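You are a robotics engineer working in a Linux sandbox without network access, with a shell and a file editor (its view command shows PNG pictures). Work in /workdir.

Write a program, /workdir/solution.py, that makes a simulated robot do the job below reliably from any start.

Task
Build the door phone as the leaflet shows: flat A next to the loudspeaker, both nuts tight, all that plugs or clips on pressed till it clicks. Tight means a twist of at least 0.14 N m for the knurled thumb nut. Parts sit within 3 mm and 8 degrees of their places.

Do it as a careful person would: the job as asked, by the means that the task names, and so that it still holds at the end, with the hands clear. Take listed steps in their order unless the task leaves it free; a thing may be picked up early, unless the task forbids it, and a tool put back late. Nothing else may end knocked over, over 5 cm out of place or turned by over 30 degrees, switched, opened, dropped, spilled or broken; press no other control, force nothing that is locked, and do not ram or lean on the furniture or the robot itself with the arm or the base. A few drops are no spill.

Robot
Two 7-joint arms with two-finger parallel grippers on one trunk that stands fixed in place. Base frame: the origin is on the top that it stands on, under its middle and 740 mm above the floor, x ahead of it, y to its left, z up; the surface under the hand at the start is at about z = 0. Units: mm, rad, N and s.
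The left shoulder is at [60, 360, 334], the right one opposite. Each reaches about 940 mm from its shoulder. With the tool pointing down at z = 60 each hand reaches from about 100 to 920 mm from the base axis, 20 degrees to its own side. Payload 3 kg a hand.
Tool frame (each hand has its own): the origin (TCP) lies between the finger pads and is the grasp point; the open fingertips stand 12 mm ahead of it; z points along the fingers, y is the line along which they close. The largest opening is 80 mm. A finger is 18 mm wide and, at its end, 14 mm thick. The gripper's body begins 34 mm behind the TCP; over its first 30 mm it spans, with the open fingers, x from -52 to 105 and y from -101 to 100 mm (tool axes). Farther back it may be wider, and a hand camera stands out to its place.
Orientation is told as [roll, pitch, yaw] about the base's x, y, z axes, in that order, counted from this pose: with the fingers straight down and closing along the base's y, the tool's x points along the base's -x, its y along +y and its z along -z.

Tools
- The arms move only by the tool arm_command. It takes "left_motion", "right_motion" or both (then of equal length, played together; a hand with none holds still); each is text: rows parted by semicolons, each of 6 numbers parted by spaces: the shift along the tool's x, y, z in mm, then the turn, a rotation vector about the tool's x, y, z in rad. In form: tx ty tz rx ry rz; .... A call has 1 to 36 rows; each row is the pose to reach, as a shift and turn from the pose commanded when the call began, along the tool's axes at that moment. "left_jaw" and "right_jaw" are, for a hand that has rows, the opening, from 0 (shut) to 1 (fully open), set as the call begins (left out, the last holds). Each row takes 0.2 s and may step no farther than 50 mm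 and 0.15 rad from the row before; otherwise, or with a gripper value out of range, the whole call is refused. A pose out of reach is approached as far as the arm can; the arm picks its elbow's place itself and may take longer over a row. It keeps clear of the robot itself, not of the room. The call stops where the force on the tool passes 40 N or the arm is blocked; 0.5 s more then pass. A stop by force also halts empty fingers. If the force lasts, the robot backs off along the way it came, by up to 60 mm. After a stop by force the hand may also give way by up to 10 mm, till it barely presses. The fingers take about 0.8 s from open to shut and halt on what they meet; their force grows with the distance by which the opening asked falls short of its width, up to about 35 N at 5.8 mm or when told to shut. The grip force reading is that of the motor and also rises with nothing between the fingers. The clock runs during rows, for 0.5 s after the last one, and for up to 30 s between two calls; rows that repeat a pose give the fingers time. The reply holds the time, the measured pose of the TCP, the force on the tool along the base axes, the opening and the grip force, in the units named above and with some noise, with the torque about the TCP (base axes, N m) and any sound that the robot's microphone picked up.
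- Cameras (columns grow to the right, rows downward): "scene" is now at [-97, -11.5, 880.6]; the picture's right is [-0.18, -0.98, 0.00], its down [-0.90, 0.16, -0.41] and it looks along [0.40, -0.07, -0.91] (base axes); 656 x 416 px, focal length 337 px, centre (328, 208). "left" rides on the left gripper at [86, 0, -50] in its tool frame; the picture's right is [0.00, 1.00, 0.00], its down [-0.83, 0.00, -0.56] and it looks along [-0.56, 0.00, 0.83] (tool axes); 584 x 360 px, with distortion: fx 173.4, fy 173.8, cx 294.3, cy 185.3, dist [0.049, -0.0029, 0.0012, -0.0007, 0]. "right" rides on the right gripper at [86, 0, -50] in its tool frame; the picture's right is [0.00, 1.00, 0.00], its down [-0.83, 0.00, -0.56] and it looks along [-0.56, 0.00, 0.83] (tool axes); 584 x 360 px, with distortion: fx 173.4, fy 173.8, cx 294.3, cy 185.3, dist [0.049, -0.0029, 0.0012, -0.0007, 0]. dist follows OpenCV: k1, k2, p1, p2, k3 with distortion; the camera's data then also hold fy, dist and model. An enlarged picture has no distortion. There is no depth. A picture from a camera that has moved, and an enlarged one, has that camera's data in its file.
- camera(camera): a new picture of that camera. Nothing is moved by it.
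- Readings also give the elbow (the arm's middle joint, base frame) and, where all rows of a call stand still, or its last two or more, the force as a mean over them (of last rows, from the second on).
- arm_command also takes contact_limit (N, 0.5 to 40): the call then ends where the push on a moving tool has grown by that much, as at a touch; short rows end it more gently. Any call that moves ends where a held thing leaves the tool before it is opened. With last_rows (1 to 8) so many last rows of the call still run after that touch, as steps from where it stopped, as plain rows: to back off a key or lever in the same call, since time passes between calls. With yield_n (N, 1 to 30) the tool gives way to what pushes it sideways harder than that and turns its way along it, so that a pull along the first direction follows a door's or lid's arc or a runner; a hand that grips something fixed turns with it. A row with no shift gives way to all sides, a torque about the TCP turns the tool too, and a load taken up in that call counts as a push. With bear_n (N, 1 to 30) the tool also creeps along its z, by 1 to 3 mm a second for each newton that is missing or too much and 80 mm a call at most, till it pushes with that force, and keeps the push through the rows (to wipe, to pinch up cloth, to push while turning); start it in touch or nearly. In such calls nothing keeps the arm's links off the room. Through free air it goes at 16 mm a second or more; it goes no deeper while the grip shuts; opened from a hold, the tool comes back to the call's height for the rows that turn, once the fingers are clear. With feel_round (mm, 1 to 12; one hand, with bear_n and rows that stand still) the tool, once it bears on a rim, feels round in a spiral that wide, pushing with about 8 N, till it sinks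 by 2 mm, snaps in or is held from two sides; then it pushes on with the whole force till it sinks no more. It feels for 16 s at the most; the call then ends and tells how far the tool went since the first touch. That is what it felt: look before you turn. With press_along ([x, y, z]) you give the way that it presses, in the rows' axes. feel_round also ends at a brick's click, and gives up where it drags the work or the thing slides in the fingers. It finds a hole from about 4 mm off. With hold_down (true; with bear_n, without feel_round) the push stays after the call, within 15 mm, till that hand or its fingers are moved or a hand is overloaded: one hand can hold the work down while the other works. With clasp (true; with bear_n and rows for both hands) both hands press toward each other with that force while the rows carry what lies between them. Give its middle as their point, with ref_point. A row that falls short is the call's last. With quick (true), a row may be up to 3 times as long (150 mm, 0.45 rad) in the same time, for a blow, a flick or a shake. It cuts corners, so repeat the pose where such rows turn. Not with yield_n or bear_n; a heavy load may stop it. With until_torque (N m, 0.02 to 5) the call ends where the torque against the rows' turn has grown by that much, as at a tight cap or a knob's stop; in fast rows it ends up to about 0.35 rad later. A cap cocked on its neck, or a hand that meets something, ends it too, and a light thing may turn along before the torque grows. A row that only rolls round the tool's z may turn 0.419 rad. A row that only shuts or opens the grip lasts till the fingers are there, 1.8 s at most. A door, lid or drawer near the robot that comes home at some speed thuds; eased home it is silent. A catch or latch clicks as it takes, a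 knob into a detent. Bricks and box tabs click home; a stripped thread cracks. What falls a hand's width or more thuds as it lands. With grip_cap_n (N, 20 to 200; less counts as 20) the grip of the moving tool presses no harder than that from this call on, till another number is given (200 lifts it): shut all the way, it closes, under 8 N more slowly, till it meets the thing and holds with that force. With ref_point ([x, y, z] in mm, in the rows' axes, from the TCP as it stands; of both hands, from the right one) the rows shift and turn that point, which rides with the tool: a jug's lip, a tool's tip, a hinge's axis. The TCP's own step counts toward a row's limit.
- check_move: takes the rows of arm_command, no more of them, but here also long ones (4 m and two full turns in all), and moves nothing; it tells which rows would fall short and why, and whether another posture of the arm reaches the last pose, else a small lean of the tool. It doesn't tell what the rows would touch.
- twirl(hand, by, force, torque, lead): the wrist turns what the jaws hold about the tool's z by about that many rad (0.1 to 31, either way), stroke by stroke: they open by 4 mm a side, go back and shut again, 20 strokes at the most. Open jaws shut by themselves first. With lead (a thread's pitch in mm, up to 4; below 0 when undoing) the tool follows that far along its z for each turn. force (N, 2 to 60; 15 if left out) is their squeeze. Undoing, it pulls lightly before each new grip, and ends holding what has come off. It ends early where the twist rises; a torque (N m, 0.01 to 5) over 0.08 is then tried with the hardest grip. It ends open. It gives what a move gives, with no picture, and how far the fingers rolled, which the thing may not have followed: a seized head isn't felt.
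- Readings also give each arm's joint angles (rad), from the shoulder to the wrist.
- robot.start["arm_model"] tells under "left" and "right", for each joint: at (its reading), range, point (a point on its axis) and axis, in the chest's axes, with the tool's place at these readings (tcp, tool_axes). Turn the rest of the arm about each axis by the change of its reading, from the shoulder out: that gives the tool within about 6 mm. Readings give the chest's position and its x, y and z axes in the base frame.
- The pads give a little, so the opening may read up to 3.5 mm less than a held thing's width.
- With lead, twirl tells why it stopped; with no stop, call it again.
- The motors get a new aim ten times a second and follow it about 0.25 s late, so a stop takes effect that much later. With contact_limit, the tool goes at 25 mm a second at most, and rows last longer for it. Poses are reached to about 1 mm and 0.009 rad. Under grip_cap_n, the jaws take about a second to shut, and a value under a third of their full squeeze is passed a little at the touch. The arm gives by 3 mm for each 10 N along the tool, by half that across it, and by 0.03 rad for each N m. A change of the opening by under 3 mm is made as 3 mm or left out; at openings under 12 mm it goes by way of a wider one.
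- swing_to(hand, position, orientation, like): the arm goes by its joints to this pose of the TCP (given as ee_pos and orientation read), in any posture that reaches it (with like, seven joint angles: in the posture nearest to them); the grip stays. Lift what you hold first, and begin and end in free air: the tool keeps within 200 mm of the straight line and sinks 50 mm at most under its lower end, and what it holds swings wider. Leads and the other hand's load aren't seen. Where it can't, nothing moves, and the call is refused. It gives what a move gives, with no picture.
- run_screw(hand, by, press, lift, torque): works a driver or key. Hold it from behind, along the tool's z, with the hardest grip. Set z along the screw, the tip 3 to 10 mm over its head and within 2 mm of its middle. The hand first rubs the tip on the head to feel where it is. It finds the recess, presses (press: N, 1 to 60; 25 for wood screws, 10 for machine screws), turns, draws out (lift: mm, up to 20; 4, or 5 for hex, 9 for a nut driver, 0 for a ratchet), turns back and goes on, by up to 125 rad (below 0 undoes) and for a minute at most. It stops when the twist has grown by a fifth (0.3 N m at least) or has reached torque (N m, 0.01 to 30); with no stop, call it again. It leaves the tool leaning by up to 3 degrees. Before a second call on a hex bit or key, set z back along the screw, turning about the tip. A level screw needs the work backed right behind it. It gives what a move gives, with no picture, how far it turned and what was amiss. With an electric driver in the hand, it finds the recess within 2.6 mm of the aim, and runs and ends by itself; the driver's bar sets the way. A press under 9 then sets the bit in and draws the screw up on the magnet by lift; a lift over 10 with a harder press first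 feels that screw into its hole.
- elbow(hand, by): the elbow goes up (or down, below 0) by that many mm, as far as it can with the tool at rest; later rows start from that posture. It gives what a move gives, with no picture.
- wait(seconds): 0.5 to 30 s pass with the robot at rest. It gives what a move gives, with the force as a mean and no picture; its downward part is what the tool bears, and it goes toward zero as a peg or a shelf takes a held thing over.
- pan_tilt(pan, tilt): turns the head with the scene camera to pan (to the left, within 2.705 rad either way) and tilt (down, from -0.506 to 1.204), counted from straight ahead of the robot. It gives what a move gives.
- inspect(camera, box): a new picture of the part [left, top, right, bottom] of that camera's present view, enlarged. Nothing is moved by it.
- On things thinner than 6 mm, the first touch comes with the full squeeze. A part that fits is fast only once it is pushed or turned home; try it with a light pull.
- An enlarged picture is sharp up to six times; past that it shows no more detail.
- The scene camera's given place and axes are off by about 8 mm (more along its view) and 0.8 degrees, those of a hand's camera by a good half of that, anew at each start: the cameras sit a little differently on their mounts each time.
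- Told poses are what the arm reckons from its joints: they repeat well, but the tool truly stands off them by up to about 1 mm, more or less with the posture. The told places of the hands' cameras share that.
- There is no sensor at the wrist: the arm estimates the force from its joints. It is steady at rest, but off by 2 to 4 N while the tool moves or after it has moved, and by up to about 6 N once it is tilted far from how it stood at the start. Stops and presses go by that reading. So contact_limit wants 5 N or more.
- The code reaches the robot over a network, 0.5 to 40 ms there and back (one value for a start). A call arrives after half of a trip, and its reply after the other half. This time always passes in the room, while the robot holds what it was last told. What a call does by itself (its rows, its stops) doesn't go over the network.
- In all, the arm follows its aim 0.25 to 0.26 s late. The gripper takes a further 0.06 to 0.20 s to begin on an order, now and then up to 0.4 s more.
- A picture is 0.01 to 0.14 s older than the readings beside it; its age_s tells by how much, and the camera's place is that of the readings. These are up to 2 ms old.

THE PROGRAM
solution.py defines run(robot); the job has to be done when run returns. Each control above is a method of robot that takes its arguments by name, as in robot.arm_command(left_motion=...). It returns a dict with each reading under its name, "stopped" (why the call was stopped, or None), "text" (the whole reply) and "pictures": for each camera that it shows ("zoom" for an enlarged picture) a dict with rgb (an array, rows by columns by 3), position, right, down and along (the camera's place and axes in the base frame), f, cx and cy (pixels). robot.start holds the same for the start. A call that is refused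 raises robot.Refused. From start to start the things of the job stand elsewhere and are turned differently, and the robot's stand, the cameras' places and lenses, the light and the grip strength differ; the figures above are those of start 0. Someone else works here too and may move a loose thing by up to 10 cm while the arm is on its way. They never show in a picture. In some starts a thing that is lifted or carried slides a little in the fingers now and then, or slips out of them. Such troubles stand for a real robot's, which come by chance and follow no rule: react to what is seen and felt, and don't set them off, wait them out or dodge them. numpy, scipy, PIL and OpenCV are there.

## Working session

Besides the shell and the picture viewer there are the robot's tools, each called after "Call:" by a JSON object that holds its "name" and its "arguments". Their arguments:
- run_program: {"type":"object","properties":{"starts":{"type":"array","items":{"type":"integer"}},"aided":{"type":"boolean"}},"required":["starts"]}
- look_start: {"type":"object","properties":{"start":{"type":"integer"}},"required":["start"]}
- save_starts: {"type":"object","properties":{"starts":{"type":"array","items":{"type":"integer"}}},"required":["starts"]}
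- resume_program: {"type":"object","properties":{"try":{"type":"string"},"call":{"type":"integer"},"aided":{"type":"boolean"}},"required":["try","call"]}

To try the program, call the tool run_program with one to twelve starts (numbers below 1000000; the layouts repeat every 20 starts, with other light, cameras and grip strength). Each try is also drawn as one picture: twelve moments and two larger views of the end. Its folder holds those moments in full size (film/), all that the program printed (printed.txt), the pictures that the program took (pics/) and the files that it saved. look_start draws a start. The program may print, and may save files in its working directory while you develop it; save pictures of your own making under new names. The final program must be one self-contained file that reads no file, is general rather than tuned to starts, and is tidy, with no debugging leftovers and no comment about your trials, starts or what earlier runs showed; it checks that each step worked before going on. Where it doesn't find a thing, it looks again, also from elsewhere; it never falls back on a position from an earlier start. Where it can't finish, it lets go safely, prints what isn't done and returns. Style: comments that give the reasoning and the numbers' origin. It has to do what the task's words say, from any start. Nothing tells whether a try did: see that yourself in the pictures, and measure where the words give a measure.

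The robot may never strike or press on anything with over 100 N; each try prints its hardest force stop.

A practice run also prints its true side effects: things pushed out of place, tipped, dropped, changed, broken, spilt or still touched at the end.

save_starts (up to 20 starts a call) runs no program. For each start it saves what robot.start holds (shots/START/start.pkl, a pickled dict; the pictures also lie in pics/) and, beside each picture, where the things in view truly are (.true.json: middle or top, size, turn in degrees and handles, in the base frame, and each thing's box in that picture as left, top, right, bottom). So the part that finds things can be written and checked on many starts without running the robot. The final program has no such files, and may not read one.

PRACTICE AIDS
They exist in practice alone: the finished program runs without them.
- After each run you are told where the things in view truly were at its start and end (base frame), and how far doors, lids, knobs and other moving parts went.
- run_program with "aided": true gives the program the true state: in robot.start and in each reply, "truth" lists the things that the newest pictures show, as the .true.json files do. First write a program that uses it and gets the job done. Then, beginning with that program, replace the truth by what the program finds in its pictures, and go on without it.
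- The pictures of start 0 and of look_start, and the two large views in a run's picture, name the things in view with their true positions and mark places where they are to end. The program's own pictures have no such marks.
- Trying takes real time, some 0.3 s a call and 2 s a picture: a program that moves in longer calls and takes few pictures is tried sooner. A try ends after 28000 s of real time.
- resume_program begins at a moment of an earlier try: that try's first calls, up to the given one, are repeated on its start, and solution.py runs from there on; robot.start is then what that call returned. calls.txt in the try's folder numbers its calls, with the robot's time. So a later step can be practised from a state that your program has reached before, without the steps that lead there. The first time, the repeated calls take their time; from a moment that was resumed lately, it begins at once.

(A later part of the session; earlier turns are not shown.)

```bash
cd /workdir && cat src/a_geom.py src/b_fit.py
```

```text
import functools
import itertools
from dataclasses import dataclass, field

import cv2
import numpy as np
from scipy.optimize import least_squares
from scipy.spatial.transform import Rotation

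# ---------------------------------------------------------------------------
# Poses: 4 x 4 matrices, mm and rad
# ---------------------------------------------------------------------------

EX, EY, EZ = np.eye(3)
DOWN = np.diag([-1.0, 1.0, -1.0])  # the tool's axes at orientation [0, 0, 0]


def pose(position=(0, 0, 0), axes=None):
    result = np.eye(4)
    result[:3, 3] = position
    if axes is not None:
        result[:3, :3] = axes
    return result


def turn(vector):
    return Rotation.from_rotvec(vector).as_matrix()


def turn_vector(axes):
    return Rotation.from_matrix(axes).as_rotvec()


def inverse(frame):
    return pose(-frame[:3, :3].T @ frame[:3, 3], frame[:3, :3].T)


def place(frame, points):
    return np.asarray(points, float) @ frame[:3, :3].T + frame[:3, 3]


def shifted(frame, shift):
    return pose(frame[:3, 3] + shift, frame[:3, :3])


def nudged(frame, step):
    """The frame after a shift and a turn along its own axes."""
    return frame @ pose(step[:3], turn(step[3:]))


def step_between(start, end):
    relative = inverse(start) @ end
    return np.r_[relative[:3, 3], turn_vector(relative[:3, :3])]


def unit(vector):
    return vector / np.maximum(np.linalg.norm(vector, axis=-1, keepdims=True), 1e-9)


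def angle_between(a, b):
    return np.arccos(np.clip(unit(a) @ unit(b), -1, 1))


def shortest_turn(a, b):
    """The least rotation that takes direction a to direction b."""
    axis = np.cross(a, b)
    if np.linalg.norm(axis) < 1e-6:
        axis = np.cross(a, EX if abs(a[0]) < 0.9 else EY)
    return turn(unit(axis) * angle_between(a, b))


def frame_along(z, y_hint):
    x = unit(np.cross(y_hint, z))
    return np.c_[x, np.cross(unit(z), x), unit(z)]


# ---------------------------------------------------------------------------
# Shapes: outlines swept along z, with sample points on edges and faces
# ---------------------------------------------------------------------------


def ring(diameter, z, at=(0, 0), sides=24):
    angle = np.arange(sides) * 2 * np.pi / sides
    return np.c_[at[0] + diameter / 2 * np.cos(angle),
                 at[1] + diameter / 2 * np.sin(angle), np.full(sides, float(z))]


def rect(width, length, z, at=(0, 0)):
    corners = np.array([[1, 1], [-1, 1], [-1, -1], [1, -1]]) * [width / 2, length / 2]
    return np.c_[corners + at, np.full(4, float(z))]


def sweep(*items):
    """Faces between successive outlines: outline, colour, outline, ...

    The outlines run anticlockwise and follow the surface from below, up the
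    outside and in over the top. A colour at either end closes that end.
    Returns a list of (corners, colour).
    """
    faces = []
    for i, colour in enumerate(items):
        if not isinstance(colour, str):
            continue
        if i == 0:
            faces.append((items[1][::-1], colour))
        elif i == len(items) - 1:
            faces.append((items[-2], colour))
        else:
            low, high = items[i - 1], items[i + 1]
            for k in range(len(low)):
                faces.append((np.array([low[k - 1], low[k], high[k], high[k - 1]]), colour))
    return faces


class Shape:
    """A surface of flat convex faces, and what a camera sees of it. The backing's edges don't count."""

    def __init__(self, faces, spacing=1.0, backing=()):
        self.faces = faces
        triangles, self.colours, edges = [], [], {}
        for corners, colour in [*faces, *backing]:
            triangles += [corners[[0, k - 1, k]] for k in range(2, len(corners))]
            self.colours += [colour] * (len(corners) - 2)
        for corners, colour in faces:
            normal = unit(np.cross(corners, np.roll(corners, -1, 0)).sum(0))
            for k in range(len(corners)):
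                ends = corners[k - 1], corners[k]
                key = frozenset(tuple(np.round(end, 3)) for end in ends)
                edges.setdefault(key, (ends, []))[1].append((normal, colour))
        self.triangles = np.array(triangles)
        self.colours = np.array(self.colours)
        self.corners = np.unique(self.triangles.reshape(-1, 3), axis=0)
        self.middle = (self.corners.min(0) + self.corners.max(0)) / 2
        self.radius = np.linalg.norm(self.corners - self.middle, axis=1).max()

        self.ends = np.array([ends for ends, _ in edges.values()])
        sides = [(met[0], met[-1], len(met)) for _, met in edges.values()]
        normals = np.array([[a[0], b[0]] for a, b, _ in sides])
        # Facets of a round wall (15 degrees apart) show only as its outline.
        crease = np.array([count == 1 or a[1] != b[1] or a[0] @ b[0] < 0.8
                           for a, b, count in sides])
        run = self.ends[:, 1] - self.ends[:, 0]
        length = np.linalg.norm(run, axis=1)
        counts = np.maximum(1, np.round(length / spacing)).astype(int)
        self.edge = np.repeat(np.arange(len(counts)), counts)
        self.share = np.concatenate([(np.arange(n) + 0.5) / n for n in counts])
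        self.points = self.ends[self.edge, 0] + self.share[:, None] * run[self.edge]
        self.tangents = unit(run)[self.edge]
        self.normals, self.crease = normals[self.edge], crease[self.edge]
        self.weights = (length / counts / spacing)[self.edge]

    def hits(self, eye, targets):
        """First face on the ray from eye to each target: (share of the way, index)."""
        a = self.triangles[:, 0] - eye
        b, c = self.triangles[:, 1] - eye, self.triangles[:, 2] - eye
        normal = np.cross(b - a, c - a)
        depth = (a * normal).sum(1)
        front = np.flatnonzero(depth < 0)
        a, b, c, rays = a[front], b[front], c[front], targets - eye
        ray, face = np.nonzero((rays @ np.cross(a, b).T <= 0) & (rays @ np.cross(b, c).T <= 0)
                               & (rays @ np.cross(c, a).T <= 0))
        face = front[face]
        share = depth[face] / np.minimum((rays[ray] * normal[face]).sum(1), -1e-9)
        shares, faces = np.full(len(rays), np.inf), np.zeros(len(rays), int)
        nearest_last = np.argsort(-share)
        shares[ray[nearest_last]], faces[ray[nearest_last]] = share[nearest_last], face[nearest_last]
        return shares, faces

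    def hides(self, eye, targets, slack=0.4):
        return self.hits(eye, targets)[0] < 1 - slack / np.linalg.norm(targets - eye, axis=1)

    def visible_edges(self, eye, among=True):
        facing = np.einsum("nij,nj->ni", self.normals, eye - self.points) > 0
        shown = np.flatnonzero(np.where(self.crease, facing.any(1), facing[:, 0] != facing[:, 1]) & among)
        return shown[~self.hides(eye, self.points[shown])]

    def colours_seen(self, eye, targets):
        """The colour on the ray to each target; "" where it misses the shape."""
        share, index = self.hits(eye, targets)
        return np.where(np.isfinite(share), self.colours[index], "")


# ---------------------------------------------------------------------------
# Pictures, and fitting a shape's edges to them
# ---------------------------------------------------------------------------


# Each paint's RGB at a middling exposure, and how dim or bright it gets in shade or glare.
PAINTS = {"dark": ((48, 50, 54), 0, 85), "grey": ((86, 84, 86), 55, 140), "steel": ((150, 150, 154), 55, 255),
          "white": ((205, 205, 208), 110, 255), "cream": ((165, 158, 138), 80, 240), "glass": ((46, 57, 92), 30, 130),
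          "red": ((181, 68, 64), 35, 210), "yellow": ((206, 170, 50), 45, 210), "teal": ((61, 155, 167), 40, 200),
          "blue": ((72, 94, 160), 35, 180), "green": ((67, 96, 85), 25, 140), "copper": ((140, 95, 110), 60, 190)}
PAINT_NUMBER = {name: number for number, name in enumerate(PAINTS)}
EDGE_WAYS = 8
MARGIN = 100  # blank pixels round the maps, for stencils that reach beyond the picture


def chroma(rgb):
    """Colour ratios that stay the same in light and shade."""
    levels = np.log(np.asarray(rgb, np.float32) + 15)
    return levels[..., 0] - levels[..., 1], levels[..., 2] - levels[..., 1]


def likeness(rgb, paint):
    """From 0 to 1: how well each pixel passes for that paint."""
    typical, dimmest, brightest = PAINTS[paint]
    (a, b), (want_a, want_b) = chroma(rgb), chroma(typical)
    size = np.hypot(want_a, want_b)
    # Glare and deep shade wash a colour out, to about half of its strength.
    strength = np.clip((a * want_a + b * want_b) / max(size ** 2, 1e-4), 0.55, 1.35)
    miss = ((a - strength * want_a) ** 2 + (b - strength * want_b) ** 2) / (0.1 + 0.08 * size) ** 2
    level = rgb.mean(-1)
    return np.exp(-0.5 * (miss + ((level - np.clip(level, dimmest, brightest)) / 12) ** 2))


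def edge_maps(rgb):
    """From 0 to 1, for each of eight directions: is there a step across it near this pixel?"""
    levels = cv2.GaussianBlur(np.log(rgb + 30), (0, 0), 0.8)
    dx, dy = (cv2.Sobel(levels, -1, *order, scale=1 / 8) for order in ((1, 0), (0, 1)))
    xx, xy, yy = (dx * dx).sum(2), (dx * dy).sum(2), (dy * dy).sum(2)
    # Grain and soft shadows stay under 0.03 a pixel; a part's outline has 0.12 and more.
    strength = np.clip((np.sqrt(xx + yy) - 0.03) / 0.1, 0, 1)
    maps = []
    for angle in np.arange(EDGE_WAYS) * 2 * np.pi / EDGE_WAYS:
        aligned = ((xx - yy) * np.cos(angle) + 2 * xy * np.sin(angle)) / (xx + yy + 1e-9)
        maps.append(cv2.blur((strength * np.maximum(aligned, 0) ** 2).astype(np.float32), (3, 3)))
    return maps


class View:
    """A picture with its camera's frame (x right, y down, z along the view)."""

    def __init__(self, picture, frame):
        self.rgb = np.ascontiguousarray(picture["rgb"]).astype(np.float32)
        self.frame = frame
        self.focal = np.array([picture["f"], picture.get("fy", picture["f"])])
        # The told centre counts from the picture's edge, arrays from the first pixel's middle.
        self.centre = np.array([picture["cx"], picture["cy"]]) - 0.5
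        self.bend = picture.get("dist", (0, 0))[:2]
        self.size = np.array(self.rgb.shape[1::-1])
        self.screens = []  # (shape, frame) of things that may stand in the way
        self.explain([])

    @property
    def eye(self):
        return self.frame[:3, 3]

    def project(self, points):
        local = (points - self.eye) @ self.frame[:3, :3]
        flat = local[..., :2] / np.maximum(local[..., 2:], 1.0)
        spread = np.minimum((flat ** 2).sum(-1, keepdims=True), 8.0)
        return self.centre + self.focal * flat * (1 + spread * (self.bend[0] + spread * self.bend[1]))

    def inside(self, pixels, margin=0):
        return ((pixels >= margin) & (pixels <= self.size - 1 - margin)).all(-1)

    def scale(self, point):
        """Pixels a millimetre at that point."""
        return self.focal[0] / max((point - self.eye) @ self.frame[:3, 2], 1.0)

    def sample(self, pixels):
        pixels = pixels.astype(np.float32)
        return cv2.remap(self.rgb, pixels[..., 0], pixels[..., 1], cv2.INTER_LINEAR,
                         borderMode=cv2.BORDER_REPLICATE)

    def cues(self, point, cell):
        """Maps of edges and paints, with pixels of about cell mm at that point; and their scale."""
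        shrink = 1 / max(1, round(self.scale(point) * cell))
        if shrink not in self.known_cues:
            rgb = cv2.resize(self.rgb, None, fx=shrink, fy=shrink, interpolation=cv2.INTER_AREA)
            smooth = cv2.GaussianBlur(rgb, (0, 0), 0.7)
            maps = np.float32(edge_maps(rgb) + [likeness(smooth, paint) for paint in PAINTS])
            maps *= cv2.resize(self.unexplained, rgb.shape[1::-1], interpolation=cv2.INTER_AREA)
            self.known_cues[shrink] = np.pad(maps, ((0, 0), (MARGIN, MARGIN), (MARGIN, MARGIN)))
        return self.known_cues[shrink], shrink

    def explain(self, things):
        """Blank out these (shape, frame) and no others, so that a search doesn't take them for something else."""
        covered = np.zeros(self.rgb.shape[:2], np.uint8)
        for shape, frame in things:
            triangles = place(frame, shape.triangles)
            ahead = ((triangles - self.eye) @ self.frame[:3, 2] > 10).all(1)
            for corners in np.round(self.project(triangles[ahead])).astype(np.int32):
                cv2.fillConvexPoly(covered, corners, 1)
        self.unexplained = 1 - np.float32(cv2.dilate(covered, np.ones((5, 5))))
        self.known_cues = {}

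    def clear(self, points):
        """Which of these points no screen hides."""
        shown = np.ones(len(points), bool)
        for shape, frame in self.screens:
            back = inverse(frame)
            shown &= ~shape.hides(place(back, self.eye), place(back, points))
        return shown


class EdgeMatch:
    """For each visible edge point of a shape, the steps in the picture across that edge."""

    CHOICES = 3

    def __init__(self, shape, frame, view, reach):
        self.view = view
        eye = place(inverse(frame), view.eye)
        index = shape.visible_edges(eye, view.inside(view.project(place(frame, shape.points)), 3))
        self.index = index = index[view.clear(place(frame, shape.points[index]))]
        if not len(index):
            return
        self.points = shape.points[index]
        world = place(frame, self.points)
        self.scale = view.scale(world.mean(0))
        self.pixels = view.project(world)
        along = view.project(place(frame, self.points + shape.tangents[index])) - self.pixels
        self.weights = shape.weights[index] * np.minimum(np.linalg.norm(along, axis=1) / self.scale, 1)
        along = unit(along)
        self.across = along[:, ::-1] * [1, -1]

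        # Between two paints the step has a known direction; within one paint it is only shading.
        aside = unit(np.cross(shape.tangents[index], self.points - eye)) * 0.25
        sides = [shape.colours_seen(eye, self.points + way * aside) for way in (-1, 1)]
        paints = [np.array([PAINTS[colour][0] if colour not in ("", "steel") else (np.nan,) * 3 for colour in side]) for side in sides]
        expected = unit(np.nan_to_num((paints[1] - paints[0]) / (paints[1] + paints[0] + 60)))
        self.weights = self.weights * np.where(sides[0] == sides[1], 0.3, 1)

        span = int(reach * self.scale) + 3
        offsets = np.arange(-span, span + 1)
        line = self.pixels[:, None] + offsets[:, None] * self.across[:, None]
        # Averaging along the edge takes out the grain.
        gap = np.clip(self.scale / 4, 0.7, 2.0)
        profile = sum(view.sample(line + k * gap * along[:, None]) for k in (-2, -1, 0, 1, 2)) / 5
        change = profile[:, 2:] - profile[:, :-2]
        slope = np.linalg.norm(change, axis=2)
        slope *= np.einsum("nkc,nc->nk", change, expected) >= 0
        before, here, after = slope[:, :-2], slope[:, 1:-1], slope[:, 2:]
        # Steps count against the local brightness, as dark parts have faint edges.
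        peaks = ((here >= before) & (here > after)) * here / (profile[:, 2:-2].mean(2) + 30)
        best = np.argsort(-peaks, axis=1)[:, :self.CHOICES]
        before, here, after, peaks = (np.take_along_axis(x, best, 1) for x in (before, here, after, peaks))
        fine = 0.5 * (before - after) / np.minimum(before - 2 * here + after, -1e-9)
        self.offsets = offsets[2:-2][best] + np.clip(fine, -0.5, 0.5)
        # Grain gives steps up to about 0.05; from 0.25 on an edge is beyond doubt.
        self.strengths = np.clip((peaks - 0.05) / 0.2, 0, 1)

    def moved(self, world):
        """How far, in mm across the edge, the points have moved in the picture."""
        return ((self.view.project(world) - self.pixels) * self.across).sum(-1) / self.scale

    def misses(self, world, tolerance):
        """Distance in mm from each point to its likeliest step, and the trust in that."""
        tolerance = max(tolerance, 0.7 / self.scale)
        miss = self.offsets / self.scale - self.moved(world)[:, None]
        trust = self.strengths / (1 + (miss / tolerance) ** 2) ** 2
        rows, best = np.arange(len(miss)), trust.argmax(1)
        return miss[rows, best], trust[rows, best] * self.weights


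def fit_edges(shape, frame, views, leeway, reaches=(2.5, 1.2, 0.7)):
    """Move the frame till the shape's edges lie on the pictures' edges.

    leeway is a 6 x 6 information matrix that holds the frame near its first
    value. Returns the frame, the share of edges found, and their information.
    """
    first, found, gained = frame, 0.0, np.zeros((6, 6))
    probes = np.diag([0.05] * 3 + [0.002] * 3)
    for reach in reaches:
        matches = [EdgeMatch(shape, frame, view, reach) for view in views]
        matches = [match for match in matches if len(match.index) > 5]
        if not matches:
            return first, 0.0, gained
        slopes = [np.stack([m.moved(place(nudged(frame, probe), m.points)) / probe.sum()
                            for probe in probes], 1) for m in matches]
        for tolerance in reach * np.array([0.8, 0.6, 0.45, 0.35]):
            gained, pull = np.zeros((6, 6)), leeway @ step_between(frame, first)
            for match, slope in zip(matches, slopes):
                miss, trust = match.misses(place(frame, match.points), tolerance)
                # Neighbouring points err alike, so each counts as good to 0.3 mm or 2 px only.
                weighted = slope.T * trust / max(0.3, 2 / match.scale) ** 2
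                gained += weighted @ slope
                pull += weighted @ miss
            frame = nudged(frame, np.linalg.solve(gained + leeway, pull))
    found = (sum(m.misses(place(frame, m.points), 0.6)[1].sum() for m in matches)
             / sum(m.weights.sum() for m in matches))
    return frame, found, gained


def leeway(frame, axes, shifts, turns):
    """Information matrix for expected errors (mm, rad) along the given axes."""
    local = np.kron(np.eye(2), frame[:3, :3].T @ axes)
    return local @ np.diag(1 / np.r_[shifts, turns] ** 2) @ local.T


# ---------------------------------------------------------------------------
# Searching a picture for a shape
# ---------------------------------------------------------------------------


def spread_directions(count):
    height = 1 - (2 * np.arange(count) + 1) / count
    angle = np.arange(count) * np.pi * (3 - np.sqrt(5))
    return np.c_[np.sqrt(1 - height ** 2) * np.cos(angle), np.sqrt(1 - height ** 2) * np.sin(angle), height]


SIGHT_LINES = spread_directions(400)  # 10 degrees apart
EDGE_MARKS, FACE_MARKS, RIM_MARKS = 64, 48, 24


def picked(weights, count):
    """So many indices, spread evenly over the weights."""
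    total = np.cumsum(weights)
    return np.searchsorted(total, (np.arange(count) + 0.5) / count * total[-1])


@functools.lru_cache(maxsize=None)
def stencil(shape, sight_line):
    """What to expect of a shape from that side.

    Returns marks on its edges, on its faces and just outside its outline; the
    edges' tangents; and the paint that a face has and its surroundings lack.
    """
    toward = SIGHT_LINES[sight_line]
    eye = shape.middle + toward * max(300, 3 * shape.radius)
    index = shape.visible_edges(eye)
    points, tangents = shape.points[index], shape.tangents[index]
    aside = np.cross(tangents, unit(eye - points))
    length, aside = shape.weights[index] * np.linalg.norm(aside, axis=1), unit(aside)
    left, right = (shape.colours_seen(eye, points + way * 0.25 * aside) for way in (-1, 1))
    edges = picked(length * np.where(left == right, 0.2, 1), EDGE_MARKS)
    rim = picked(length * (left != right) * np.where((left == "") | (right == ""), 1, 0.01), RIM_MARKS)
    outside = points[rim] + aside[rim] * np.where(left[rim] == "", -2.5, 2.5)[:, None]

    axes = frame_along(toward, EY)
    flat = (shape.corners - shape.middle) @ axes
    grid = np.stack(np.meshgrid(*np.linspace(flat.min(0), flat.max(0), 36).T[:2], 0), -1).reshape(-1, 3)
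    rays = shape.middle + grid @ axes.T - eye
    share, face = shape.hits(eye, eye + rays)
    hit = np.isfinite(share)
    surface, paints = eye + rays[hit] * share[hit, None], shape.colours[face[hit]]
    # A small patch of its own paint tells more than its area would suggest.
    _, group, area = np.unique(paints, return_inverse=True, return_counts=True)
    order = np.argsort(group, kind="stable")
    faces = order[picked(area[group[order]] ** -0.5, FACE_MARKS)]
    paints = np.r_[paints[faces], np.where(left == "", right, left)[rim]]
    return (np.vstack([points[edges], surface[faces], outside]), tangents[edges],
            np.array([PAINT_NUMBER[paint] for paint in paints]))


def stencil_scores(shape, view, frames, shifts, cell):
    """How well the picture bears out each frame (rows) after each shift (columns), up to 1."""
    axes, origins = frames[:, :3, :3], frames[:, None, :3, 3]
    middle = (axes @ shape.middle).mean(0) + origins.mean((0, 1))
    lines = ((view.eye - middle) @ axes @ SIGHT_LINES.T).argmax(1)
    marks, tangents, paints = (np.array(x) for x in zip(*(stencil(shape, line) for line in lines)))
    marks = marks @ np.swapaxes(axes, 1, 2) + origins
    pixels = view.project(marks)
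    along = view.project(marks[:, :EDGE_MARKS] + tangents @ np.swapaxes(axes, 1, 2)) - pixels[:, :EDGE_MARKS]
    ways = np.round(np.arctan2(-along[..., 0], along[..., 1]) / np.pi * EDGE_WAYS).astype(int) % EDGE_WAYS

    maps, shrink = view.cues(middle, cell)
    _, height, width = maps.shape
    cells = np.round((pixels + 0.5) * shrink - 0.5).astype(int) + MARGIN
    cells = np.clip(cells, MARGIN // 2, np.array([width, height]) - 1 - MARGIN // 2)
    steps = np.round((view.project(middle + shifts) - view.project(middle)) * shrink).astype(int)
    steps = np.clip(steps, -MARGIN // 2, MARGIN // 2) @ [1, width]
    places = np.c_[ways, EDGE_WAYS + paints] * height * width + cells @ [1, width]
    weights = np.repeat([0.5 / EDGE_MARKS, 0.5 / FACE_MARKS, -0.25 / RIM_MARKS], [EDGE_MARKS, FACE_MARKS, RIM_MARKS])
    scores = np.zeros((len(frames), len(shifts)), np.float32)
    for column, weight in zip(places.T, np.float32(weights)):
        scores += weight * maps.ravel().take(column[:, None] + steps)
    return scores


def grid_shifts(reach, step, axes=np.eye(3)):
    """A square of shifts in the plane of the first two axes."""
    ticks = np.arange(-(reach // step), reach // step + 1) * step
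    return np.array(list(itertools.product(ticks, ticks, [0]))) @ axes.T


def best_placings(shape, view, frames, shifts, count, cell=0.65):
    """The likeliest few of these frames, each with its best shift, as (score, frame)."""
    frames = np.array(frames)
    scores = stencil_scores(shape, view, frames, shifts, cell)
    order = np.argsort(-scores.max(1))[:count]
    return [(scores[k].max(), shifted(frames[k], shifts[scores[k].argmax()])) for k in order]
```

```bash
cd /workdir && cat src/c_shapes.py src/d_parts.py
```

```text
# ---------------------------------------------------------------------------
# What the things look like. All sizes were measured in enlarged pictures.
# A part's frame has its origin under its foot and is turned as the chassis is
# when the part sits right: x runs from the TOP end down the door phone.
# ---------------------------------------------------------------------------

CAMERA_X, SPEAKER_X, FLATS_X, FOB_X, STUD_X = -90, -48, (-8, 24, 56), 92, 122
PLATE_Y, PUSH_Y = 9, -15.5
BOARD_SIZE, BOARD_TOP = (720, 270), 9.0
DECAL = 0.05  # prints lie this much above their face


def solid(outline, size, low, high, colour, at=(0, 0)):
    return sweep(colour, outline(*size, low, at), colour, outline(*size, high, at), colour)


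def socket(outline, outer, inner, floor, top, colour, at, lead=0.0):
    """A wall round a hole, with a bevel that leads into it."""
    mouth = [outline(*np.add(inner, 2 * lead), top, at), colour] if lead else []
    return sweep(outline(*outer, floor, at), colour, outline(*outer, top, at), colour, *mouth,
                 outline(*inner, top - 1.2 * lead, at), colour, outline(*inner, floor, at))


def base_faces():
    return solid(rect, (284, 66), 0, 4, "dark") + solid(rect, (270, 52), 4, 10, "dark")


def socket_faces():
    faces = (socket(rect, (27, 27), (20.8, 20.8), 10, 16, "cream", (CAMERA_X, 0), 0.9)
             + socket(ring, (43.2,), (37,), 10, 15, "cream", (SPEAKER_X, 0), 0.9)
             + socket(rect, (25, 33), (18.7, 26.7), 10, 16, "cream", (FOB_X, 0), 0.9))
    for x in FLATS_X:
        faces += socket(rect, (16, 28), (11.6, 23.7), 10, 18, "cream", (x, PLATE_Y), 0.9)
        faces += socket(ring, (14.3,), (8.6,), 10, 18, "cream", (x, PUSH_Y), 0.9)
    for at in ((-STUD_X, 0), (STUD_X, 0)):
        faces += sweep(ring(9.2, 10, at), "dark", ring(9.2, 31, at), "dark", ring(5, 31, at), "steel",
                       ring(5, 40.5, at), "steel", ring(3, 42, at), "steel")
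    return faces


def camera_faces():
    return (solid(rect, (20, 20), 0, 5, "dark") + solid(rect, (30, 30), 5, 17, "green")
            + sweep(ring(14, 17), "dark", ring(14, 28.2), "dark", ring(12.4, 29), "dark", ring(8, 29), "glass")
            + [(rect(18, 4, 17 + DECAL, (0, -12.2)), "white")])


def speaker_faces():
    return sweep("steel", ring(36, 0), "steel", ring(36, 15), "steel", ring(31, 15), "dark", ring(10, 15), "grey")


def fob_faces():
    faces = solid(rect, (18, 26), 0, 5, "dark") + solid(rect, (28, 40), 5, 19, "blue")
    for diameter in (15.3, 19.5, 23.6):
        faces += sweep(ring(diameter + 1.1, 19 + DECAL, (0, 2.6)), "copper", ring(diameter - 1.1, 19 + DECAL, (0, 2.6)))
    return faces + [(rect(18.4, 4.1, 19 + DECAL, (0, -16.9)), "white")]


def plate_faces(colour):
    return solid(rect, (11, 23), 0, 7, colour) + solid(rect, (14, 26), 7, 25, colour)


def push_faces():
    return sweep("dark", ring(6, 0), "dark", ring(8, 1), "dark", ring(8, 7), "steel", ring(13, 7), "steel",
                 ring(13, 25), "steel", ring(11, 26), "steel")


def cover_faces():
    top = 30 + DECAL
    marks = [ring(6.6, top, (x, 0)) for x in (-STUD_X, STUD_X)]
    marks += [ring(16, top, (CAMERA_X, 0)), rect(28, 42, top, (FOB_X, 0))]
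    for x in FLATS_X:
        marks += [rect(16, 28, top, (x, PLATE_Y)), ring(15, top, (x, PUSH_Y))]
    return solid(rect, (276, 58), 0, 30, "steel") + [(mark, "dark") for mark in marks]


def nut_faces():
    return sweep("dark", ring(20, 0), "dark", ring(20, 14.5), "dark", ring(19.3, 15), "dark")


def bezel_faces():
    return sweep("dark", ring(26, 0), "dark", ring(26, 11), "dark", ring(24, 12), "dark", ring(18, 12), "glass")


def hood_faces():
    """Three walls 3 mm thick; the side walls slope down toward the open end."""
    half = np.array([[32.5, 32.5, 30], [-5, 32.5, 52], [-32.5, 32.5, 52]])
    outside = np.vstack([half, half[::-1] * [1, -1, 1]])
    inside = outside - np.c_[[0, 0, -3, -3, 0, 0], np.sign(outside[:, 1]) * 3, np.zeros(6)]
    high = np.vstack([outside, inside[::-1]])
    low = high * [1, 1, 0]
    strips = [[k, k + 1, 10 - k, 11 - k] for k in range(5)]
    return (sweep(low, "dark", high) + [(high[strip], "dark") for strip in strips]
            + [(low[strip[::-1]], "dark") for strip in strips])


# The board's nests for the parts, as (outer size, hole, place), and the chassis' cradle; in the chassis' frame.
NESTS = ([((30, 38), (19, 27), (-315, -20)), ((32, 32), (21, 21), (-250, -20))]
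         + [((20, 20), (8.5, 8.5), (x, 25)) for x in (190, 245, 300)]
         + [((23, 35), (12, 24), (x, -35)) for x in (190, 245, 300)])
NEST_HEIGHT, CRADLE, BOARD_MIDDLE = 8, (297, 79), (0, 50)


def nest_faces():
    faces = socket(rect, CRADLE, (287, 69), 0, 4, "dark", (0, 0))
    for outer, hole, at in NESTS:
        faces += socket(rect, outer, hole, 0, NEST_HEIGHT, "dark", at)
    return faces


# The leaflet is a sheet that leans back at 60 degrees; its frame lies on the table, in the sheet's plane.
LEAFLET_SIZE, LEAFLET_SHEET = (420, 300), pose(axes=turn(EX * np.pi / 3))


def leaflet_faces():
    """The sheet, and the boldest patches in its drawing of the finished phone."""
    faces = [(rect(*LEAFLET_SIZE, 0, (0, 155)), "white"), (rect(182, 42, DECAL, (100, 50)), "grey"),
             (rect(18, 27, 2 * DECAL, (160, 50)), "dark"), (ring(16, 2 * DECAL, (42, 50)), "glass")]
    faces += [(rect(10, 18, 2 * DECAL, (x, 55.5)), colour) for x, colour in ((95, "red"), (116, "yellow"), (136, "teal"))]
    return [(place(LEAFLET_SHEET, corners), colour) for corners, colour in faces]


# The strokes of the word FLAT on a name plate, in mm along and across the line of text.
LETTERING = np.array([[-9.9, -2, -9.9, 2], [-9.9, 1.85, -7.3, 1.85], [-9.9, -0.15, -7.4, -0.15],
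                      [-6, -2, -6, 2], [-6, -1.85, -3.4, -1.85],
                      [-2.5, -2, -0.85, 2], [-0.85, 2, 0.8, -2], [-1.9, -0.75, 0.2, -0.75],
                      [1.4, 1.85, 4.6, 1.85], [3, -2, 3, 2]])


# ---------------------------------------------------------------------------
# The parts: their bulk, where they can be gripped, and where they belong
# ---------------------------------------------------------------------------


def block(size, low, high, at=(0, 0)):
    """A box, or with one size a cylinder, as (frame, size, is round)."""
    return pose([*at, (low + high) / 2]), (size[0], size[-1], high - low), len(size) == 1


def placed_blocks(frame, blocks):
    return [(frame @ own, size, is_round) for own, size, is_round in blocks]


@dataclass(eq=False)
class Kind:
    """One kind of part.

    grips: (block, axis) for each pair of faces that the jaws can take.
    rests: the part's directions that point up when it lies still on a level top.
    seats: where its foot ends up, in the chassis' frame.
    entry: how far it goes in from the first possible touch.
    symmetry: how often it looks the same in a full turn; 0 if it is round.
    """

    name: str
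    shape: Shape
    blocks: list
    grips: list
    rests: list
    seats: list
    entry: float
    symmetry: int = 1
    clicks: bool = False
    paint: str = "dark"


def round_kind(name, faces, diameter, height, seats, entry, rests=(EZ, -EZ), shank=0, **more):
    whole = block((diameter,), 0, height)
    return Kind(name, Shape(faces, 0.7), [whole], [(block((diameter,), shank, height), 1), (whole, 2)],
                rests, seats, entry, symmetry=0, **more)


def plate_kind(letter, colour, x):
    body, whole = block((14, 26), 7, 25), block((14, 26), 0, 25)
    return Kind(f"name plate {letter}", Shape(plate_faces(colour), 0.7), [whole],
                [(body, 1), (body, 0), (block((11, 23), 0, 25), 2)], (EZ, EX, EY, -EZ), [(x, PLATE_Y, 11)], 7,
                symmetry=2, paint=colour)


CAMERA_BODY, LENS, FOB_BODY = block((30, 30), 5, 17), block((14,), 17, 29), block((28, 40), 5, 19)
HOOD_WALLS = [block((3, 65), 0, 52, (-31, 0))] + [
    block((length, 3), 0, height, (length / 2 - 32.5, y)) for y in (-31, 31) for length, height in ((45, 52), (65, 42))]

CAMERA = Kind("camera module", Shape(camera_faces(), 0.7), [block((30, 30), 0, 17), LENS],
              [(CAMERA_BODY, 1), (CAMERA_BODY, 0), (LENS, 1)], (EZ,), [(CAMERA_X, 0, 11)], 5, clicks=True)
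SPEAKER = round_kind("loudspeaker", speaker_faces(), 36, 15, [(SPEAKER_X, 0, 10)], 5)
FOB = Kind("fob reader", Shape(fob_faces(), 0.7), [block((28, 40), 0, 19)],
           [(FOB_BODY, 1), (FOB_BODY, 0), (block((18, 26), 0, 19), 2)], (EZ, -EZ, EX, -EX), [(FOB_X, 0, 11)], 5,
           clicks=True, paint="blue")
PLATES = [plate_kind(*plate) for plate in zip("ABC", ("red", "yellow", "teal"), FLATS_X)]
PUSH = round_kind("bell push", push_faces(), 13, 26, [(x, PUSH_Y, 11) for x in FLATS_X], 7, rests=(EX, -EZ), shank=7)
# The cover is taken at its middle, as the pads can't keep it level from elsewhere.
COVER = Kind("cover", Shape(cover_faces()), [block((276, 58), 0, 30)], [(block((14, 58), 0, 30), 1)], (EZ,),
             [(0, 0, 4)], 20)
NUT = round_kind("thumb nut", nut_faces(), 20, 15, [(x, 0, 34) for x in (-STUD_X, STUD_X)], 8, rests=(EZ, EX))
BEZEL = round_kind("lens bezel", bezel_faces(), 26, 12, [(CAMERA_X, 0, 34)], 6, clicks=True)
# The hood is stiff only near its closed end.
HOOD = Kind("rain hood", Shape(hood_faces()), HOOD_WALLS,
            [(block((26, 65), 0, 52, (-18, 0)), 1), (block((3, 20), 0, 52, (-31, 0)), 0)], (EZ, EX, EY, -EY),
            [(-109, 0, 4)], 30, clicks=True)

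# In the order of the leaflet's steps.
KINDS = [CAMERA, SPEAKER, FOB, *PLATES, PUSH, COVER, NUT, BEZEL, HOOD]

FIXTURE = Shape(base_faces() + socket_faces() + nest_faces(), 2)
LEAFLET = Shape(leaflet_faces(), 2)
# Board, nests and chassis in the chassis' frame; then the heap of cloth and the post beyond the board's TOP end.
BENCH = ([block(BOARD_SIZE, -BOARD_TOP, 0, BOARD_MIDDLE), block(CRADLE, 0, 5), block((270, 52), 0, 10),
          block((27, 27), 0, 16, (CAMERA_X, 0)), block((43.4,), 0, 15, (SPEAKER_X, 0)),
          block((25, 33), 0, 16, (FOB_X, 0))]
         + [block(outer, 0, NEST_HEIGHT, at) for outer, _, at in NESTS]
         + [block((16, 46), 0, 18, (x, 0)) for x in FLATS_X]
         + [block((size,), 0, top, (x, 0)) for x in (-STUD_X, STUD_X) for size, top in ((9, 31), (5, 42))]
         + [block((230,), -BOARD_TOP, 70, (-489, 121)), block((170,), 0, 135, (-489, 121)),
            block((140,), 0, 900, (-710, 210))])
TABLE = block((4000, 4000), -100, 0)
LEAFLET_BLOCKS = placed_blocks(LEAFLET_SHEET, [block(LEAFLET_SIZE, -150, 0, (0, 155))])


@functools.lru_cache(maxsize=2)
def assembly(seated):
    """The chassis with these parts built in. Its base is dark on dark and rounded, so its edges would mislead."""
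    faces = socket_faces()
    for kind, seat in seated:
        faces += [(corners + seat, colour) for corners, colour in kind.shape.faces]
    return Shape(faces, backing=base_faces())


@dataclass(eq=False)
class Part:
    """A part and where it was last seen; hold is the tool's pose in its frame while a hand has it."""

    kind: Kind
    frame: np.ndarray
    score: float = 0.0
    views: list = field(default_factory=list)
    hand: str = None
    hold: np.ndarray = None
    width: float = 0.0

    @property
    def middle(self):
        return place(self.frame, self.kind.shape.middle)


class Scene:
    """Where everything is believed to be."""

    def __init__(self):
        self.chassis = self.leaflet = None
        self.loose = []  # parts that lie about
        self.seated = ()  # (kind, seat) of the parts that are built in

    def seat_frame(self, seat):
        return self.chassis @ pose(seat)

    def items(self, without=None):
        """(kind, frame) of all parts that aren't in a hand."""
        return ([(kind, self.seat_frame(seat)) for kind, seat in self.seated]
                + [(part.kind, part.frame) for part in self.loose if part is not without])

    def blocks(self, without=None):
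        blocks = [TABLE]
        if self.chassis is not None:
            blocks += placed_blocks(self.chassis, BENCH)
        if self.leaflet is not None:
            blocks += placed_blocks(self.leaflet, LEAFLET_BLOCKS)
        for kind, frame in self.items(without):
            blocks += placed_blocks(frame, kind.blocks)
        return blocks

    def level(self, point):
        """Height of the board or the table at that place."""
        local = place(inverse(self.chassis), point)[:2] - BOARD_MIDDLE
        return BOARD_TOP * (np.abs(local) < np.divide(BOARD_SIZE, 2)).all()
```

```bash
cd /workdir && cat src/e_arm.py src/f_rig.py
```

```text
# ---------------------------------------------------------------------------
# The arms: joints, bodies, and their distance to things
# ---------------------------------------------------------------------------

HANDS = {"left": 1, "right": -1}
OTHER = {"left": "right", "right": "left"}
# Link lengths as arm_model gives them, each in the frame of the joint before it.
UPPER_ARM, FOREARM, WRIST = np.array([[82.5, 0, 316], [-82.5, 0, 384], [-88, 0, 207]])
LOWEST = np.array([-2.862, -1.728, -2.862, 0.105, -2.862, -0.576, -3.648])
HIGHEST = np.array([2.862, 1.728, 2.862, 3.037, 2.862, 3.124, 2.077])
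FINGERTIP = 12.0  # ahead of the TCP
FULL_OPENING = 80.0


def shoulder(hand):
    return np.array([60.0, 360.0 * HANDS[hand], 334.0])


def about(axis, angles):
    """Rotations about y (axis 1) or z (axis 2), one for each angle."""
    i, j = (axis + 1) % 3, (axis + 2) % 3
    result = np.zeros(np.shape(angles) + (3, 3))
    result[..., axis, axis] = 1
    result[..., i, i] = result[..., j, j] = np.cos(angles)
    result[..., j, i] = np.sin(angles)
    result[..., i, j] = -np.sin(angles)
    return result


def wrapped(angle):
    return (angle + np.pi) % (2 * np.pi) - np.pi


def mirrored(hand, joints):
    """The left arm counts its joints 1, 3, 5 and 7 the other way round."""
    return joints * np.array([-HANDS[hand], 1] * 4)[:7]


def postures(hand, tool, count=72):
    """All joint angles that reach this pose, sampled along the last joint's range."""
    q7 = np.linspace(LOWEST[6], HIGHEST[6], count)
    wrist = tool[:3, :3] @ about(2, HANDS[hand] * q7)
    span = tool[:3, 3] - wrist @ WRIST - shoulder(hand)
    upper, fore = np.linalg.norm(UPPER_ARM), np.linalg.norm(FOREARM)
    stretched = np.arctan2(UPPER_ARM[0], UPPER_ARM[2]) - np.arctan2(FOREARM[0], FOREARM[2])
    found = []
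    with np.errstate(invalid="ignore"):
        q4 = stretched + np.arccos(((span ** 2).sum(1) - upper ** 2 - fore ** 2) / (2 * upper * fore))
        in_forearm = about(1, -q4) @ UPPER_ARM + FOREARM
        in_wrist = np.einsum("nji,nj->ni", wrist, span)
        swing = np.arccos(in_forearm[:, 2] / np.hypot(in_wrist[:, 0], in_wrist[:, 2]))
        for side in (1, -1):
            q6 = wrapped(side * swing - np.arctan2(in_wrist[:, 0], in_wrist[:, 2]) - 1.3) + 1.3
            bent = np.einsum("nij,nj->ni", about(1, q6), in_wrist)
            q5 = wrapped(np.arctan2(0, in_forearm[:, 0]) - np.arctan2(bent[:, 1], bent[:, 0]))
            top = wrist @ about(1, -q6) @ about(2, -q5) @ about(1, -q4)
            for lean in (1, -1):
                found.append(np.c_[np.arctan2(lean * top[:, 1, 2], lean * top[:, 0, 2]),
                                   lean * np.arccos(np.clip(top[:, 2, 2], -1, 1)),
                                   np.arctan2(lean * top[:, 2, 1], -lean * top[:, 2, 0]),
                                   q4, q5, q6, -HANDS[hand] * q7])
        joints = mirrored(hand, np.vstack(found))
        return joints[((joints >= LOWEST) & (joints <= HIGHEST)).all(1)]


def beads(start, end, count, radius):
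    """A row of balls, as (x, y, z, radius)."""
    return np.c_[np.linspace(start, end, count), np.full(count, radius)]


def carried(origins, axes, balls):
    """Balls given in a link's frame, for many placings of that link."""
    centres = origins[..., None, :] + balls[:, :3] @ np.swapaxes(axes, -1, -2)
    return np.concatenate([centres, np.broadcast_to(balls[:, 3:], centres.shape[:-1] + (1,))], -1)


# The gripper's body, the block on its back and its camera, as the other hand's camera shows them.
GRIPPER_BODY = np.vstack([beads([x, -91, z], [x, 91, z], 11, 12) for x in (-11, 11) for z in (-46, -85)]
                         + [beads([-40, y, -58], [-40, y, -74], 2, 14) for y in (-6, 6)]
                         + [beads([88, 0, -67], [88, 0, -67], 1, 21), beads([40, 0, -90], [65, 0, -78], 2, 10)])


# A finger from its tip back to the body, as (z, inner face, outer face, half width); y counts from the pad.
FINGER = ((12, 0, 14, 9), (6, 0, 15, 9), (0, 0, 15, 9), (-6, 0, 15, 9), (-12, 9, 19, 10), (-22, 14, 26, 10),
          (-34, 12, 26, 10))
FINGER_POINTS = np.array([[x * half, y, z, 0] for z, inner, outer, half in FINGER
                          for x in np.linspace(-1, 1, 5) for y in np.linspace(inner, outer, 4)])


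def finger_balls(opening):
    one = FINGER_POINTS + [0, opening / 2, 0, 0]
    return np.vstack([one, one * [1, -1, 1, 1]])


def finger_shape(opening):
    faces = []
    for side in (-1, 1):
        items = ["dark"]
        for z, inner, outer, half in FINGER[::-1]:
            items += [rect(2 * half, outer - inner, z, (0, side * (opening + inner + outer) / 2)), "dark"]
        faces += sweep(*items)
    return Shape(faces, spacing=50)


def placed_balls(frame, balls):
    return carried(frame[..., :3, 3], frame[..., :3, :3], balls)


def arm_balls(hand, joints):
    """For rows of joint angles: balls round the upper arm, the forearm and the wrist; and the tool."""
    q = mirrored(hand, np.atleast_2d(joints))
    root = np.broadcast_to(shoulder(hand), (len(q), 3))
    turret = about(2, q[:, 0])
    upper = turret @ about(1, q[:, 1]) @ about(2, q[:, 2])
    elbow = root + upper @ UPPER_ARM
    fore = upper @ about(1, q[:, 3])
    pivot = elbow + fore @ FOREARM
    twisted = fore @ about(2, q[:, 4])
    wrist = twisted @ about(1, q[:, 5])
    tools = np.tile(np.eye(4), (len(q), 1, 1))
    tools[:, :3, 3], tools[:, :3, :3] = pivot + wrist @ WRIST, wrist @ about(2, q[:, 6])
    inner = np.concatenate([carried(root, turret, beads([0, -70, 0], [0, 70, 0], 3, 58)),
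                            carried(root, upper, beads([0, 0, 70], [0, 0, 210], 3, 58))], 1)
    middle = np.concatenate([carried(elbow, fore, beads([0, -55, 0], [0, 55, 0], 3, 58)),
                             carried(elbow, fore, beads([-82, 0, 90], [-82, 0, 170], 2, 58)),
                             carried(pivot, twisted, beads([0, 70, -160], [0, 85, -70], 3, 32))], 1)
    outer = np.concatenate([carried(pivot, twisted, beads([0, 0, 0], [0, 75, 0], 2, 52)),
                            carried(pivot, wrist, beads([-88, 0, -10], [-88, 0, 75], 3, 46))], 1)
    return inner, middle, outer, tools


# The camera's pole, and the arms' fixed columns, which are wider at the foot.
TRUNK = np.vstack([beads([0, 0, 0], [0, 0, 700], 15, 45)]
                  + [beads([55, 360 * side, 20], [55, 360 * side, 90], 2, 88) for side in HANDS.values()]
                  + [beads([60, 360 * side, 160], [60, 360 * side, 280], 3, 62) for side in HANDS.values()])


def ball_gap(a, b):
    """Least gap between two sets of balls, for each placing."""
    apart = np.linalg.norm(a[..., :, None, :3] - b[..., None, :, :3], axis=-1)
    return (apart - a[..., :, None, 3] - b[..., None, :, 3]).min((-1, -2))


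class Blocks:
    """Boxes and cylinders that the robot has to keep off: (frame, size, is round)."""

    def __init__(self, blocks):
        self.frames = np.array([frame for frame, _, _ in blocks])
        self.halves = np.array([size for _, size, _ in blocks]) / 2
        self.round = np.array([is_round for _, _, is_round in blocks])

    def gaps(self, balls):
        """Gap between each ball (rows) and each block (columns)."""
        offset = balls[..., None, :3] - self.frames[:, :3, 3]
        local = np.abs(np.einsum("...bi,bij->...bj", offset, self.frames[:, :3, :3]))
        local[..., 0] = np.where(self.round, np.hypot(local[..., 0], local[..., 1]), local[..., 0])
        local[..., 1] = np.where(self.round, -1e4, local[..., 1])
        beyond = local - self.halves
        return (np.linalg.norm(np.maximum(beyond, 0), axis=-1) + np.minimum(beyond.max(-1), 0)
                - balls[..., 3:])

    def gap(self, balls):
        return self.gaps(balls).min((-1, -2))


def shortfall(value, wanted):
    """0 from the wanted value on, 1 at nothing."""
    return np.maximum(0, 1 - value / wanted) ** 2


def body_gaps(hand, joints):
    """For rows of joint angles: the arm's balls, its tools, and how far it keeps off the robot itself."""
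    inner, middle, outer, tools = arm_balls(hand, joints)
    gripper = placed_balls(tools, np.vstack([GRIPPER_BODY, beads([0, -50, 0], [0, 50, 0], 2, 15)]))
    # The controller stops at about 10 mm by these balls, but at up to 50 mm between wrist and shoulder.
    gaps = np.min([ball_gap(outer, inner) - 35, ball_gap(gripper, inner) - 10,
                   ball_gap(np.concatenate([outer, gripper], 1), TRUNK) - 10], 0)
    return np.concatenate([inner, middle, outer, gripper], 1), tools, gaps


def best_posture(hand, tool, room, other_arm, near=None):
    """The most relaxed posture for this pose, as (cost, joints); the cost is infinite if there is none."""
    joints = postures(hand, tool)
    # The controller gets stuck with the upper arm or forearm rolled over, and in a fully folded arm.
    joints = joints[(np.abs(joints[:, [2, 4]]) < 1.9).all(1) & (joints[:, 3] < 2.93)]
    margins = np.minimum(joints - LOWEST, HIGHEST - joints)
    costs = (3 * shortfall(margins, 0.35).sum(1) + 0.3 * joints[:, 2] ** 2 + 0.15 * joints[:, 4] ** 2
             + 6 * np.maximum(joints[:, 3] - 2.45, 0) ** 2 + 3 * shortfall(joints[:, 3], 1.1))
    ranks = costs if near is None else costs + 0.3 * ((joints - near) ** 2).sum(1)
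    order = np.argsort(ranks)[:6]
    if not len(order):
        return np.inf, None
    balls, _, gaps = body_gaps(hand, joints[order])
    links = balls[:, :-len(GRIPPER_BODY) - 2]
    gaps = np.min([gaps, room.gap(links) - 10, ball_gap(balls, other_arm) - 10], 0)
    crowding = np.where(gaps > 0, 2 * shortfall(gaps, 40), np.inf)
    best = np.argmin(ranks[order] + crowding)
    return costs[order[best]] + crowding[best], joints[order[best]]


# ---------------------------------------------------------------------------
# Moving the robot and taking its pictures
# ---------------------------------------------------------------------------

SWING_HEIGHT = 150.0  # a swing may sink by 50 mm, and the tallest part is 61 mm high
FAST, SLOW = 45.0, 3.0  # mm a row; a touch at the slow pace stays far under 100 N
TOUCH = 7.0  # N; the force reading wanders by up to 4 N while the arm moves
PARKED = {hand: pose([380, 360 * side, 450], DOWN) for hand, side in HANDS.items()}


class Trouble(Exception):
    """A step didn't go as planned."""


def told_frame(picture):
    axes = np.c_[picture["right"], picture["down"], picture["along"]]
    return pose(picture["position"], Rotation.from_matrix(axes).as_matrix())


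def backed_off(tool, distance):
    return shifted(tool, -distance * tool[:3, 2])


def raised(tool, height):
    """The tool drawn back along its fingers to at least that height."""
    return backed_off(tool, max(height - tool[2, 3], 0) / max(-tool[2, 2], 0.6))


class Rig:
    """The robot, with what it last read and what its hands hold."""

    def __init__(self, robot, scene):
        self.robot, self.scene, self.reading = robot, scene, robot.start
        self.held = None
        self.clicks = 0
        self.lenses = {name: robot.start["pictures"][name] for name in ("scene", *HANDS)}
        self.told_mounts = {hand: inverse(self.tool(hand)) @ told_frame(self.lenses[hand]) for hand in HANDS}
        self.corrections = {hand: np.eye(4) for hand in HANDS}  # of the cameras' mounts, in the tool's frame

    def call(self, name, **arguments):
        try:
            reply = getattr(self.robot, name)(**arguments)
        except self.robot.Refused as refusal:
            raise Trouble(f"{name} was refused: {refusal}") from refusal
        if "left_ee_pos" in reply:
            self.reading = reply
        self.clicks += "snap" in reply["text"]
        return reply

    def tool(self, hand):
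        axes = Rotation.from_euler("xyz", self.reading[hand + "_orientation"]).as_matrix() @ DOWN
        return pose(self.reading[hand + "_ee_pos"], axes)

    def joints(self, hand):
        return np.array(self.reading[hand + "_joint angles"])

    def opening(self, hand):
        return self.reading[hand + "_gripper_width"]

    def force(self, hand):
        return np.array(self.reading[hand + "_wrist_force"])

    def check_hold(self):
        part = self.held
        if part and self.opening(part.hand) < part.width - min(3, part.width / 2):
            self.held = None
            raise Trouble(f"the {part.kind.name} slipped out of the fingers")

    def rows(self, hand, steps, opening=None, **options):
        if opening is not None:
            options[hand + "_jaw"] = float(np.clip(opening / FULL_OPENING, 0, 1))
        options[hand + "_motion"] = ";".join(" ".join(f"{x:.4f}" for x in step) for step in steps)
        reply = self.call("arm_command", **options)
        self.check_hold()
        return reply

    def grip(self, hand, opening):
        """Set the jaws and wait for them."""
        self.rows(hand, np.zeros((3, 6)), opening)

    def slide(self, hand, target, pace=FAST, **options):
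        """Go straight toward a pose; tells whether a force stopped the hand on its way."""
        for _ in range(4):
            way = step_between(self.tool(hand), target)
            count = int(max(np.linalg.norm(way[:3]) / pace, np.linalg.norm(way[3:]) / 0.14)) + 1
            reply = self.rows(hand, [way * (k + 1) / count for k in range(min(count, 36))], **options)
            if reply["stopped"] or count <= 36:
                break
        return bool(reply["stopped"])

    def move(self, hand, target, pace=FAST, **options):
        """Go straight to a pose through free air."""
        stopped = self.slide(hand, target, pace, **options)
        miss = step_between(self.tool(hand), target)
        if stopped or np.linalg.norm(miss[:3]) > 5 or np.linalg.norm(miss[3:]) > 0.05:
            raise Trouble(f"the {hand} hand didn't get to {target[:3, 3].round()}")

    def feel(self, hand, target, limit=TOUCH):
        """Go slowly toward a pose; tells whether the hand touched something."""
        return self.slide(hand, target, SLOW, contact_limit=limit)

    def posture(self, hand, tool, room, near=None, other=None):
        """(cost, joints) for a pose, with the other arm parked unless its joints are given."""
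        other_arm = parked_balls(OTHER[hand]) if other is None else body_gaps(OTHER[hand], other)[0][0]
        return best_posture(hand, tool, room, other_arm, near)

    def load_balls(self, hand):
        """The fingers and what they hold, in the tool's frame."""
        balls = beads([0, -55, 0], [0, 55, 0], 5, 14)
        if self.held and self.held.hand == hand:
            points = place(inverse(self.held.hold), self.held.kind.shape.points[::20])
            balls = np.vstack([balls, np.c_[points, np.zeros(len(points))]])
        return balls

    def swing_is_clear(self, hand, start, end, room):
        balls, tools, _ = body_gaps(hand, np.linspace(start, end, 14))
        gaps = room.gap(np.concatenate([balls, placed_balls(tools, self.load_balls(hand))], 1))
        return gaps.min() > min(30, gaps[0] - 3, gaps[-1] - 3)

    def swing(self, hand, tool, joints):
        angles = Rotation.from_matrix(tool[:3, :3] @ DOWN).as_euler("xyz")
        reply = self.call("swing_to", hand=hand, position=tool[:3, 3].tolist(), orientation=angles.tolist(),
                          like=joints.tolist())
        self.check_hold()
        if reply["stopped"]:
            raise Trouble(f"the {hand} arm was stopped in a swing")

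    def travel(self, hand, target, other=None):
        """Up, over by a swing of the joints, and down to a pose in free air."""
        if other is None:
            self.park(OTHER[hand])
        self.swing_over(hand, target, other)

    def swing_over(self, hand, target, other):
        # Parts that weren't seen yet may stand anywhere on the table.
        room = Blocks(self.scene.blocks() + [block((4000, 4000), 0, 40)])
        if self.tool(hand)[2, 3] < SWING_HEIGHT - 5:
            self.slide(hand, raised(self.tool(hand), SWING_HEIGHT))
        for route in self.routes(hand, target):
            stops = [self.joints(hand)]
            for tool in route:
                cost, joints = self.posture(hand, tool, room, stops[-1], other)
                if cost == np.inf or not self.swing_is_clear(hand, stops[-1], joints, room):
                    break
                stops.append(joints)
            else:
                try:
                    for tool, joints in zip(route, stops[1:]):
                        self.swing(hand, tool, joints)
                except Trouble as trouble:
                    if isinstance(trouble.__cause__, self.robot.Refused):
                        continue
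                    raise
                if route[-1][2, 3] > target[2, 3] + 1:
                    self.move(hand, target)
                return
        raise Trouble(f"the {hand} arm finds no way to {target[:3, 3].round()}")

    def routes(self, hand, target):
        """Ever longer ways to a pose: direct, higher up, and round by the front of the shoulder."""
        here, end = self.tool(hand), raised(target, SWING_HEIGHT)
        yield [end]
        for height in (230, 340):
            yield [raised(here, height), end]
            yield [raised(target, height), end]
            yield [raised(here, height), raised(target, height), end]
        for height in (250, 400):
            yield [pose([440, 200 * HANDS[hand], height], DOWN), end]
            yield [raised(here, height), pose([440, 200 * HANDS[hand], height], DOWN), raised(target, height), end]

    def park(self, hand):
        if np.linalg.norm(self.tool(hand)[:3, 3] - PARKED[hand][:3, 3]) > 10:
            self.swing_over(hand, PARKED[hand], self.joints(OTHER[hand]))

    def camera_mount(self, hand):
        return self.corrections[hand] @ self.told_mounts[hand]

    def view(self, camera, point, half):
        """An enlarged picture that reaches so many mm above and below that point."""
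        lens = self.lenses[camera]
        whole = View(lens, self.tool(camera) @ self.camera_mount(camera) if camera in HANDS else told_frame(lens))
        # Enlarging past six times shows no more.
        zoom = np.clip(whole.size[1] / (2 * half * whole.scale(point)), 1, 6)
        size = whole.size / zoom
        corner = np.clip(whole.project(point) - size / 2, 0, whole.size - size)
        box = np.round(np.r_[corner, corner + size]).astype(int).tolist()
        picture = self.call("inspect", camera=camera, box=box)["pictures"]["zoom"]
        if camera not in HANDS:
            return View(picture, told_frame(picture))
        tool = self.tool(camera)
        view = View(picture, tool @ self.corrections[camera] @ inverse(tool) @ told_frame(picture))
        view.screens = [(finger_shape(self.opening(hand)), self.tool(hand)) for hand in HANDS
                        if np.linalg.norm(self.tool(hand)[:3, 3] - tool[:3, 3]) < 150]
        return view


@functools.lru_cache(maxsize=None)
def parked_balls(hand):
    joints = best_posture(hand, PARKED[hand], Blocks([TABLE]), TRUNK)[1]
    return body_gaps(hand, joints)[0][0]
```

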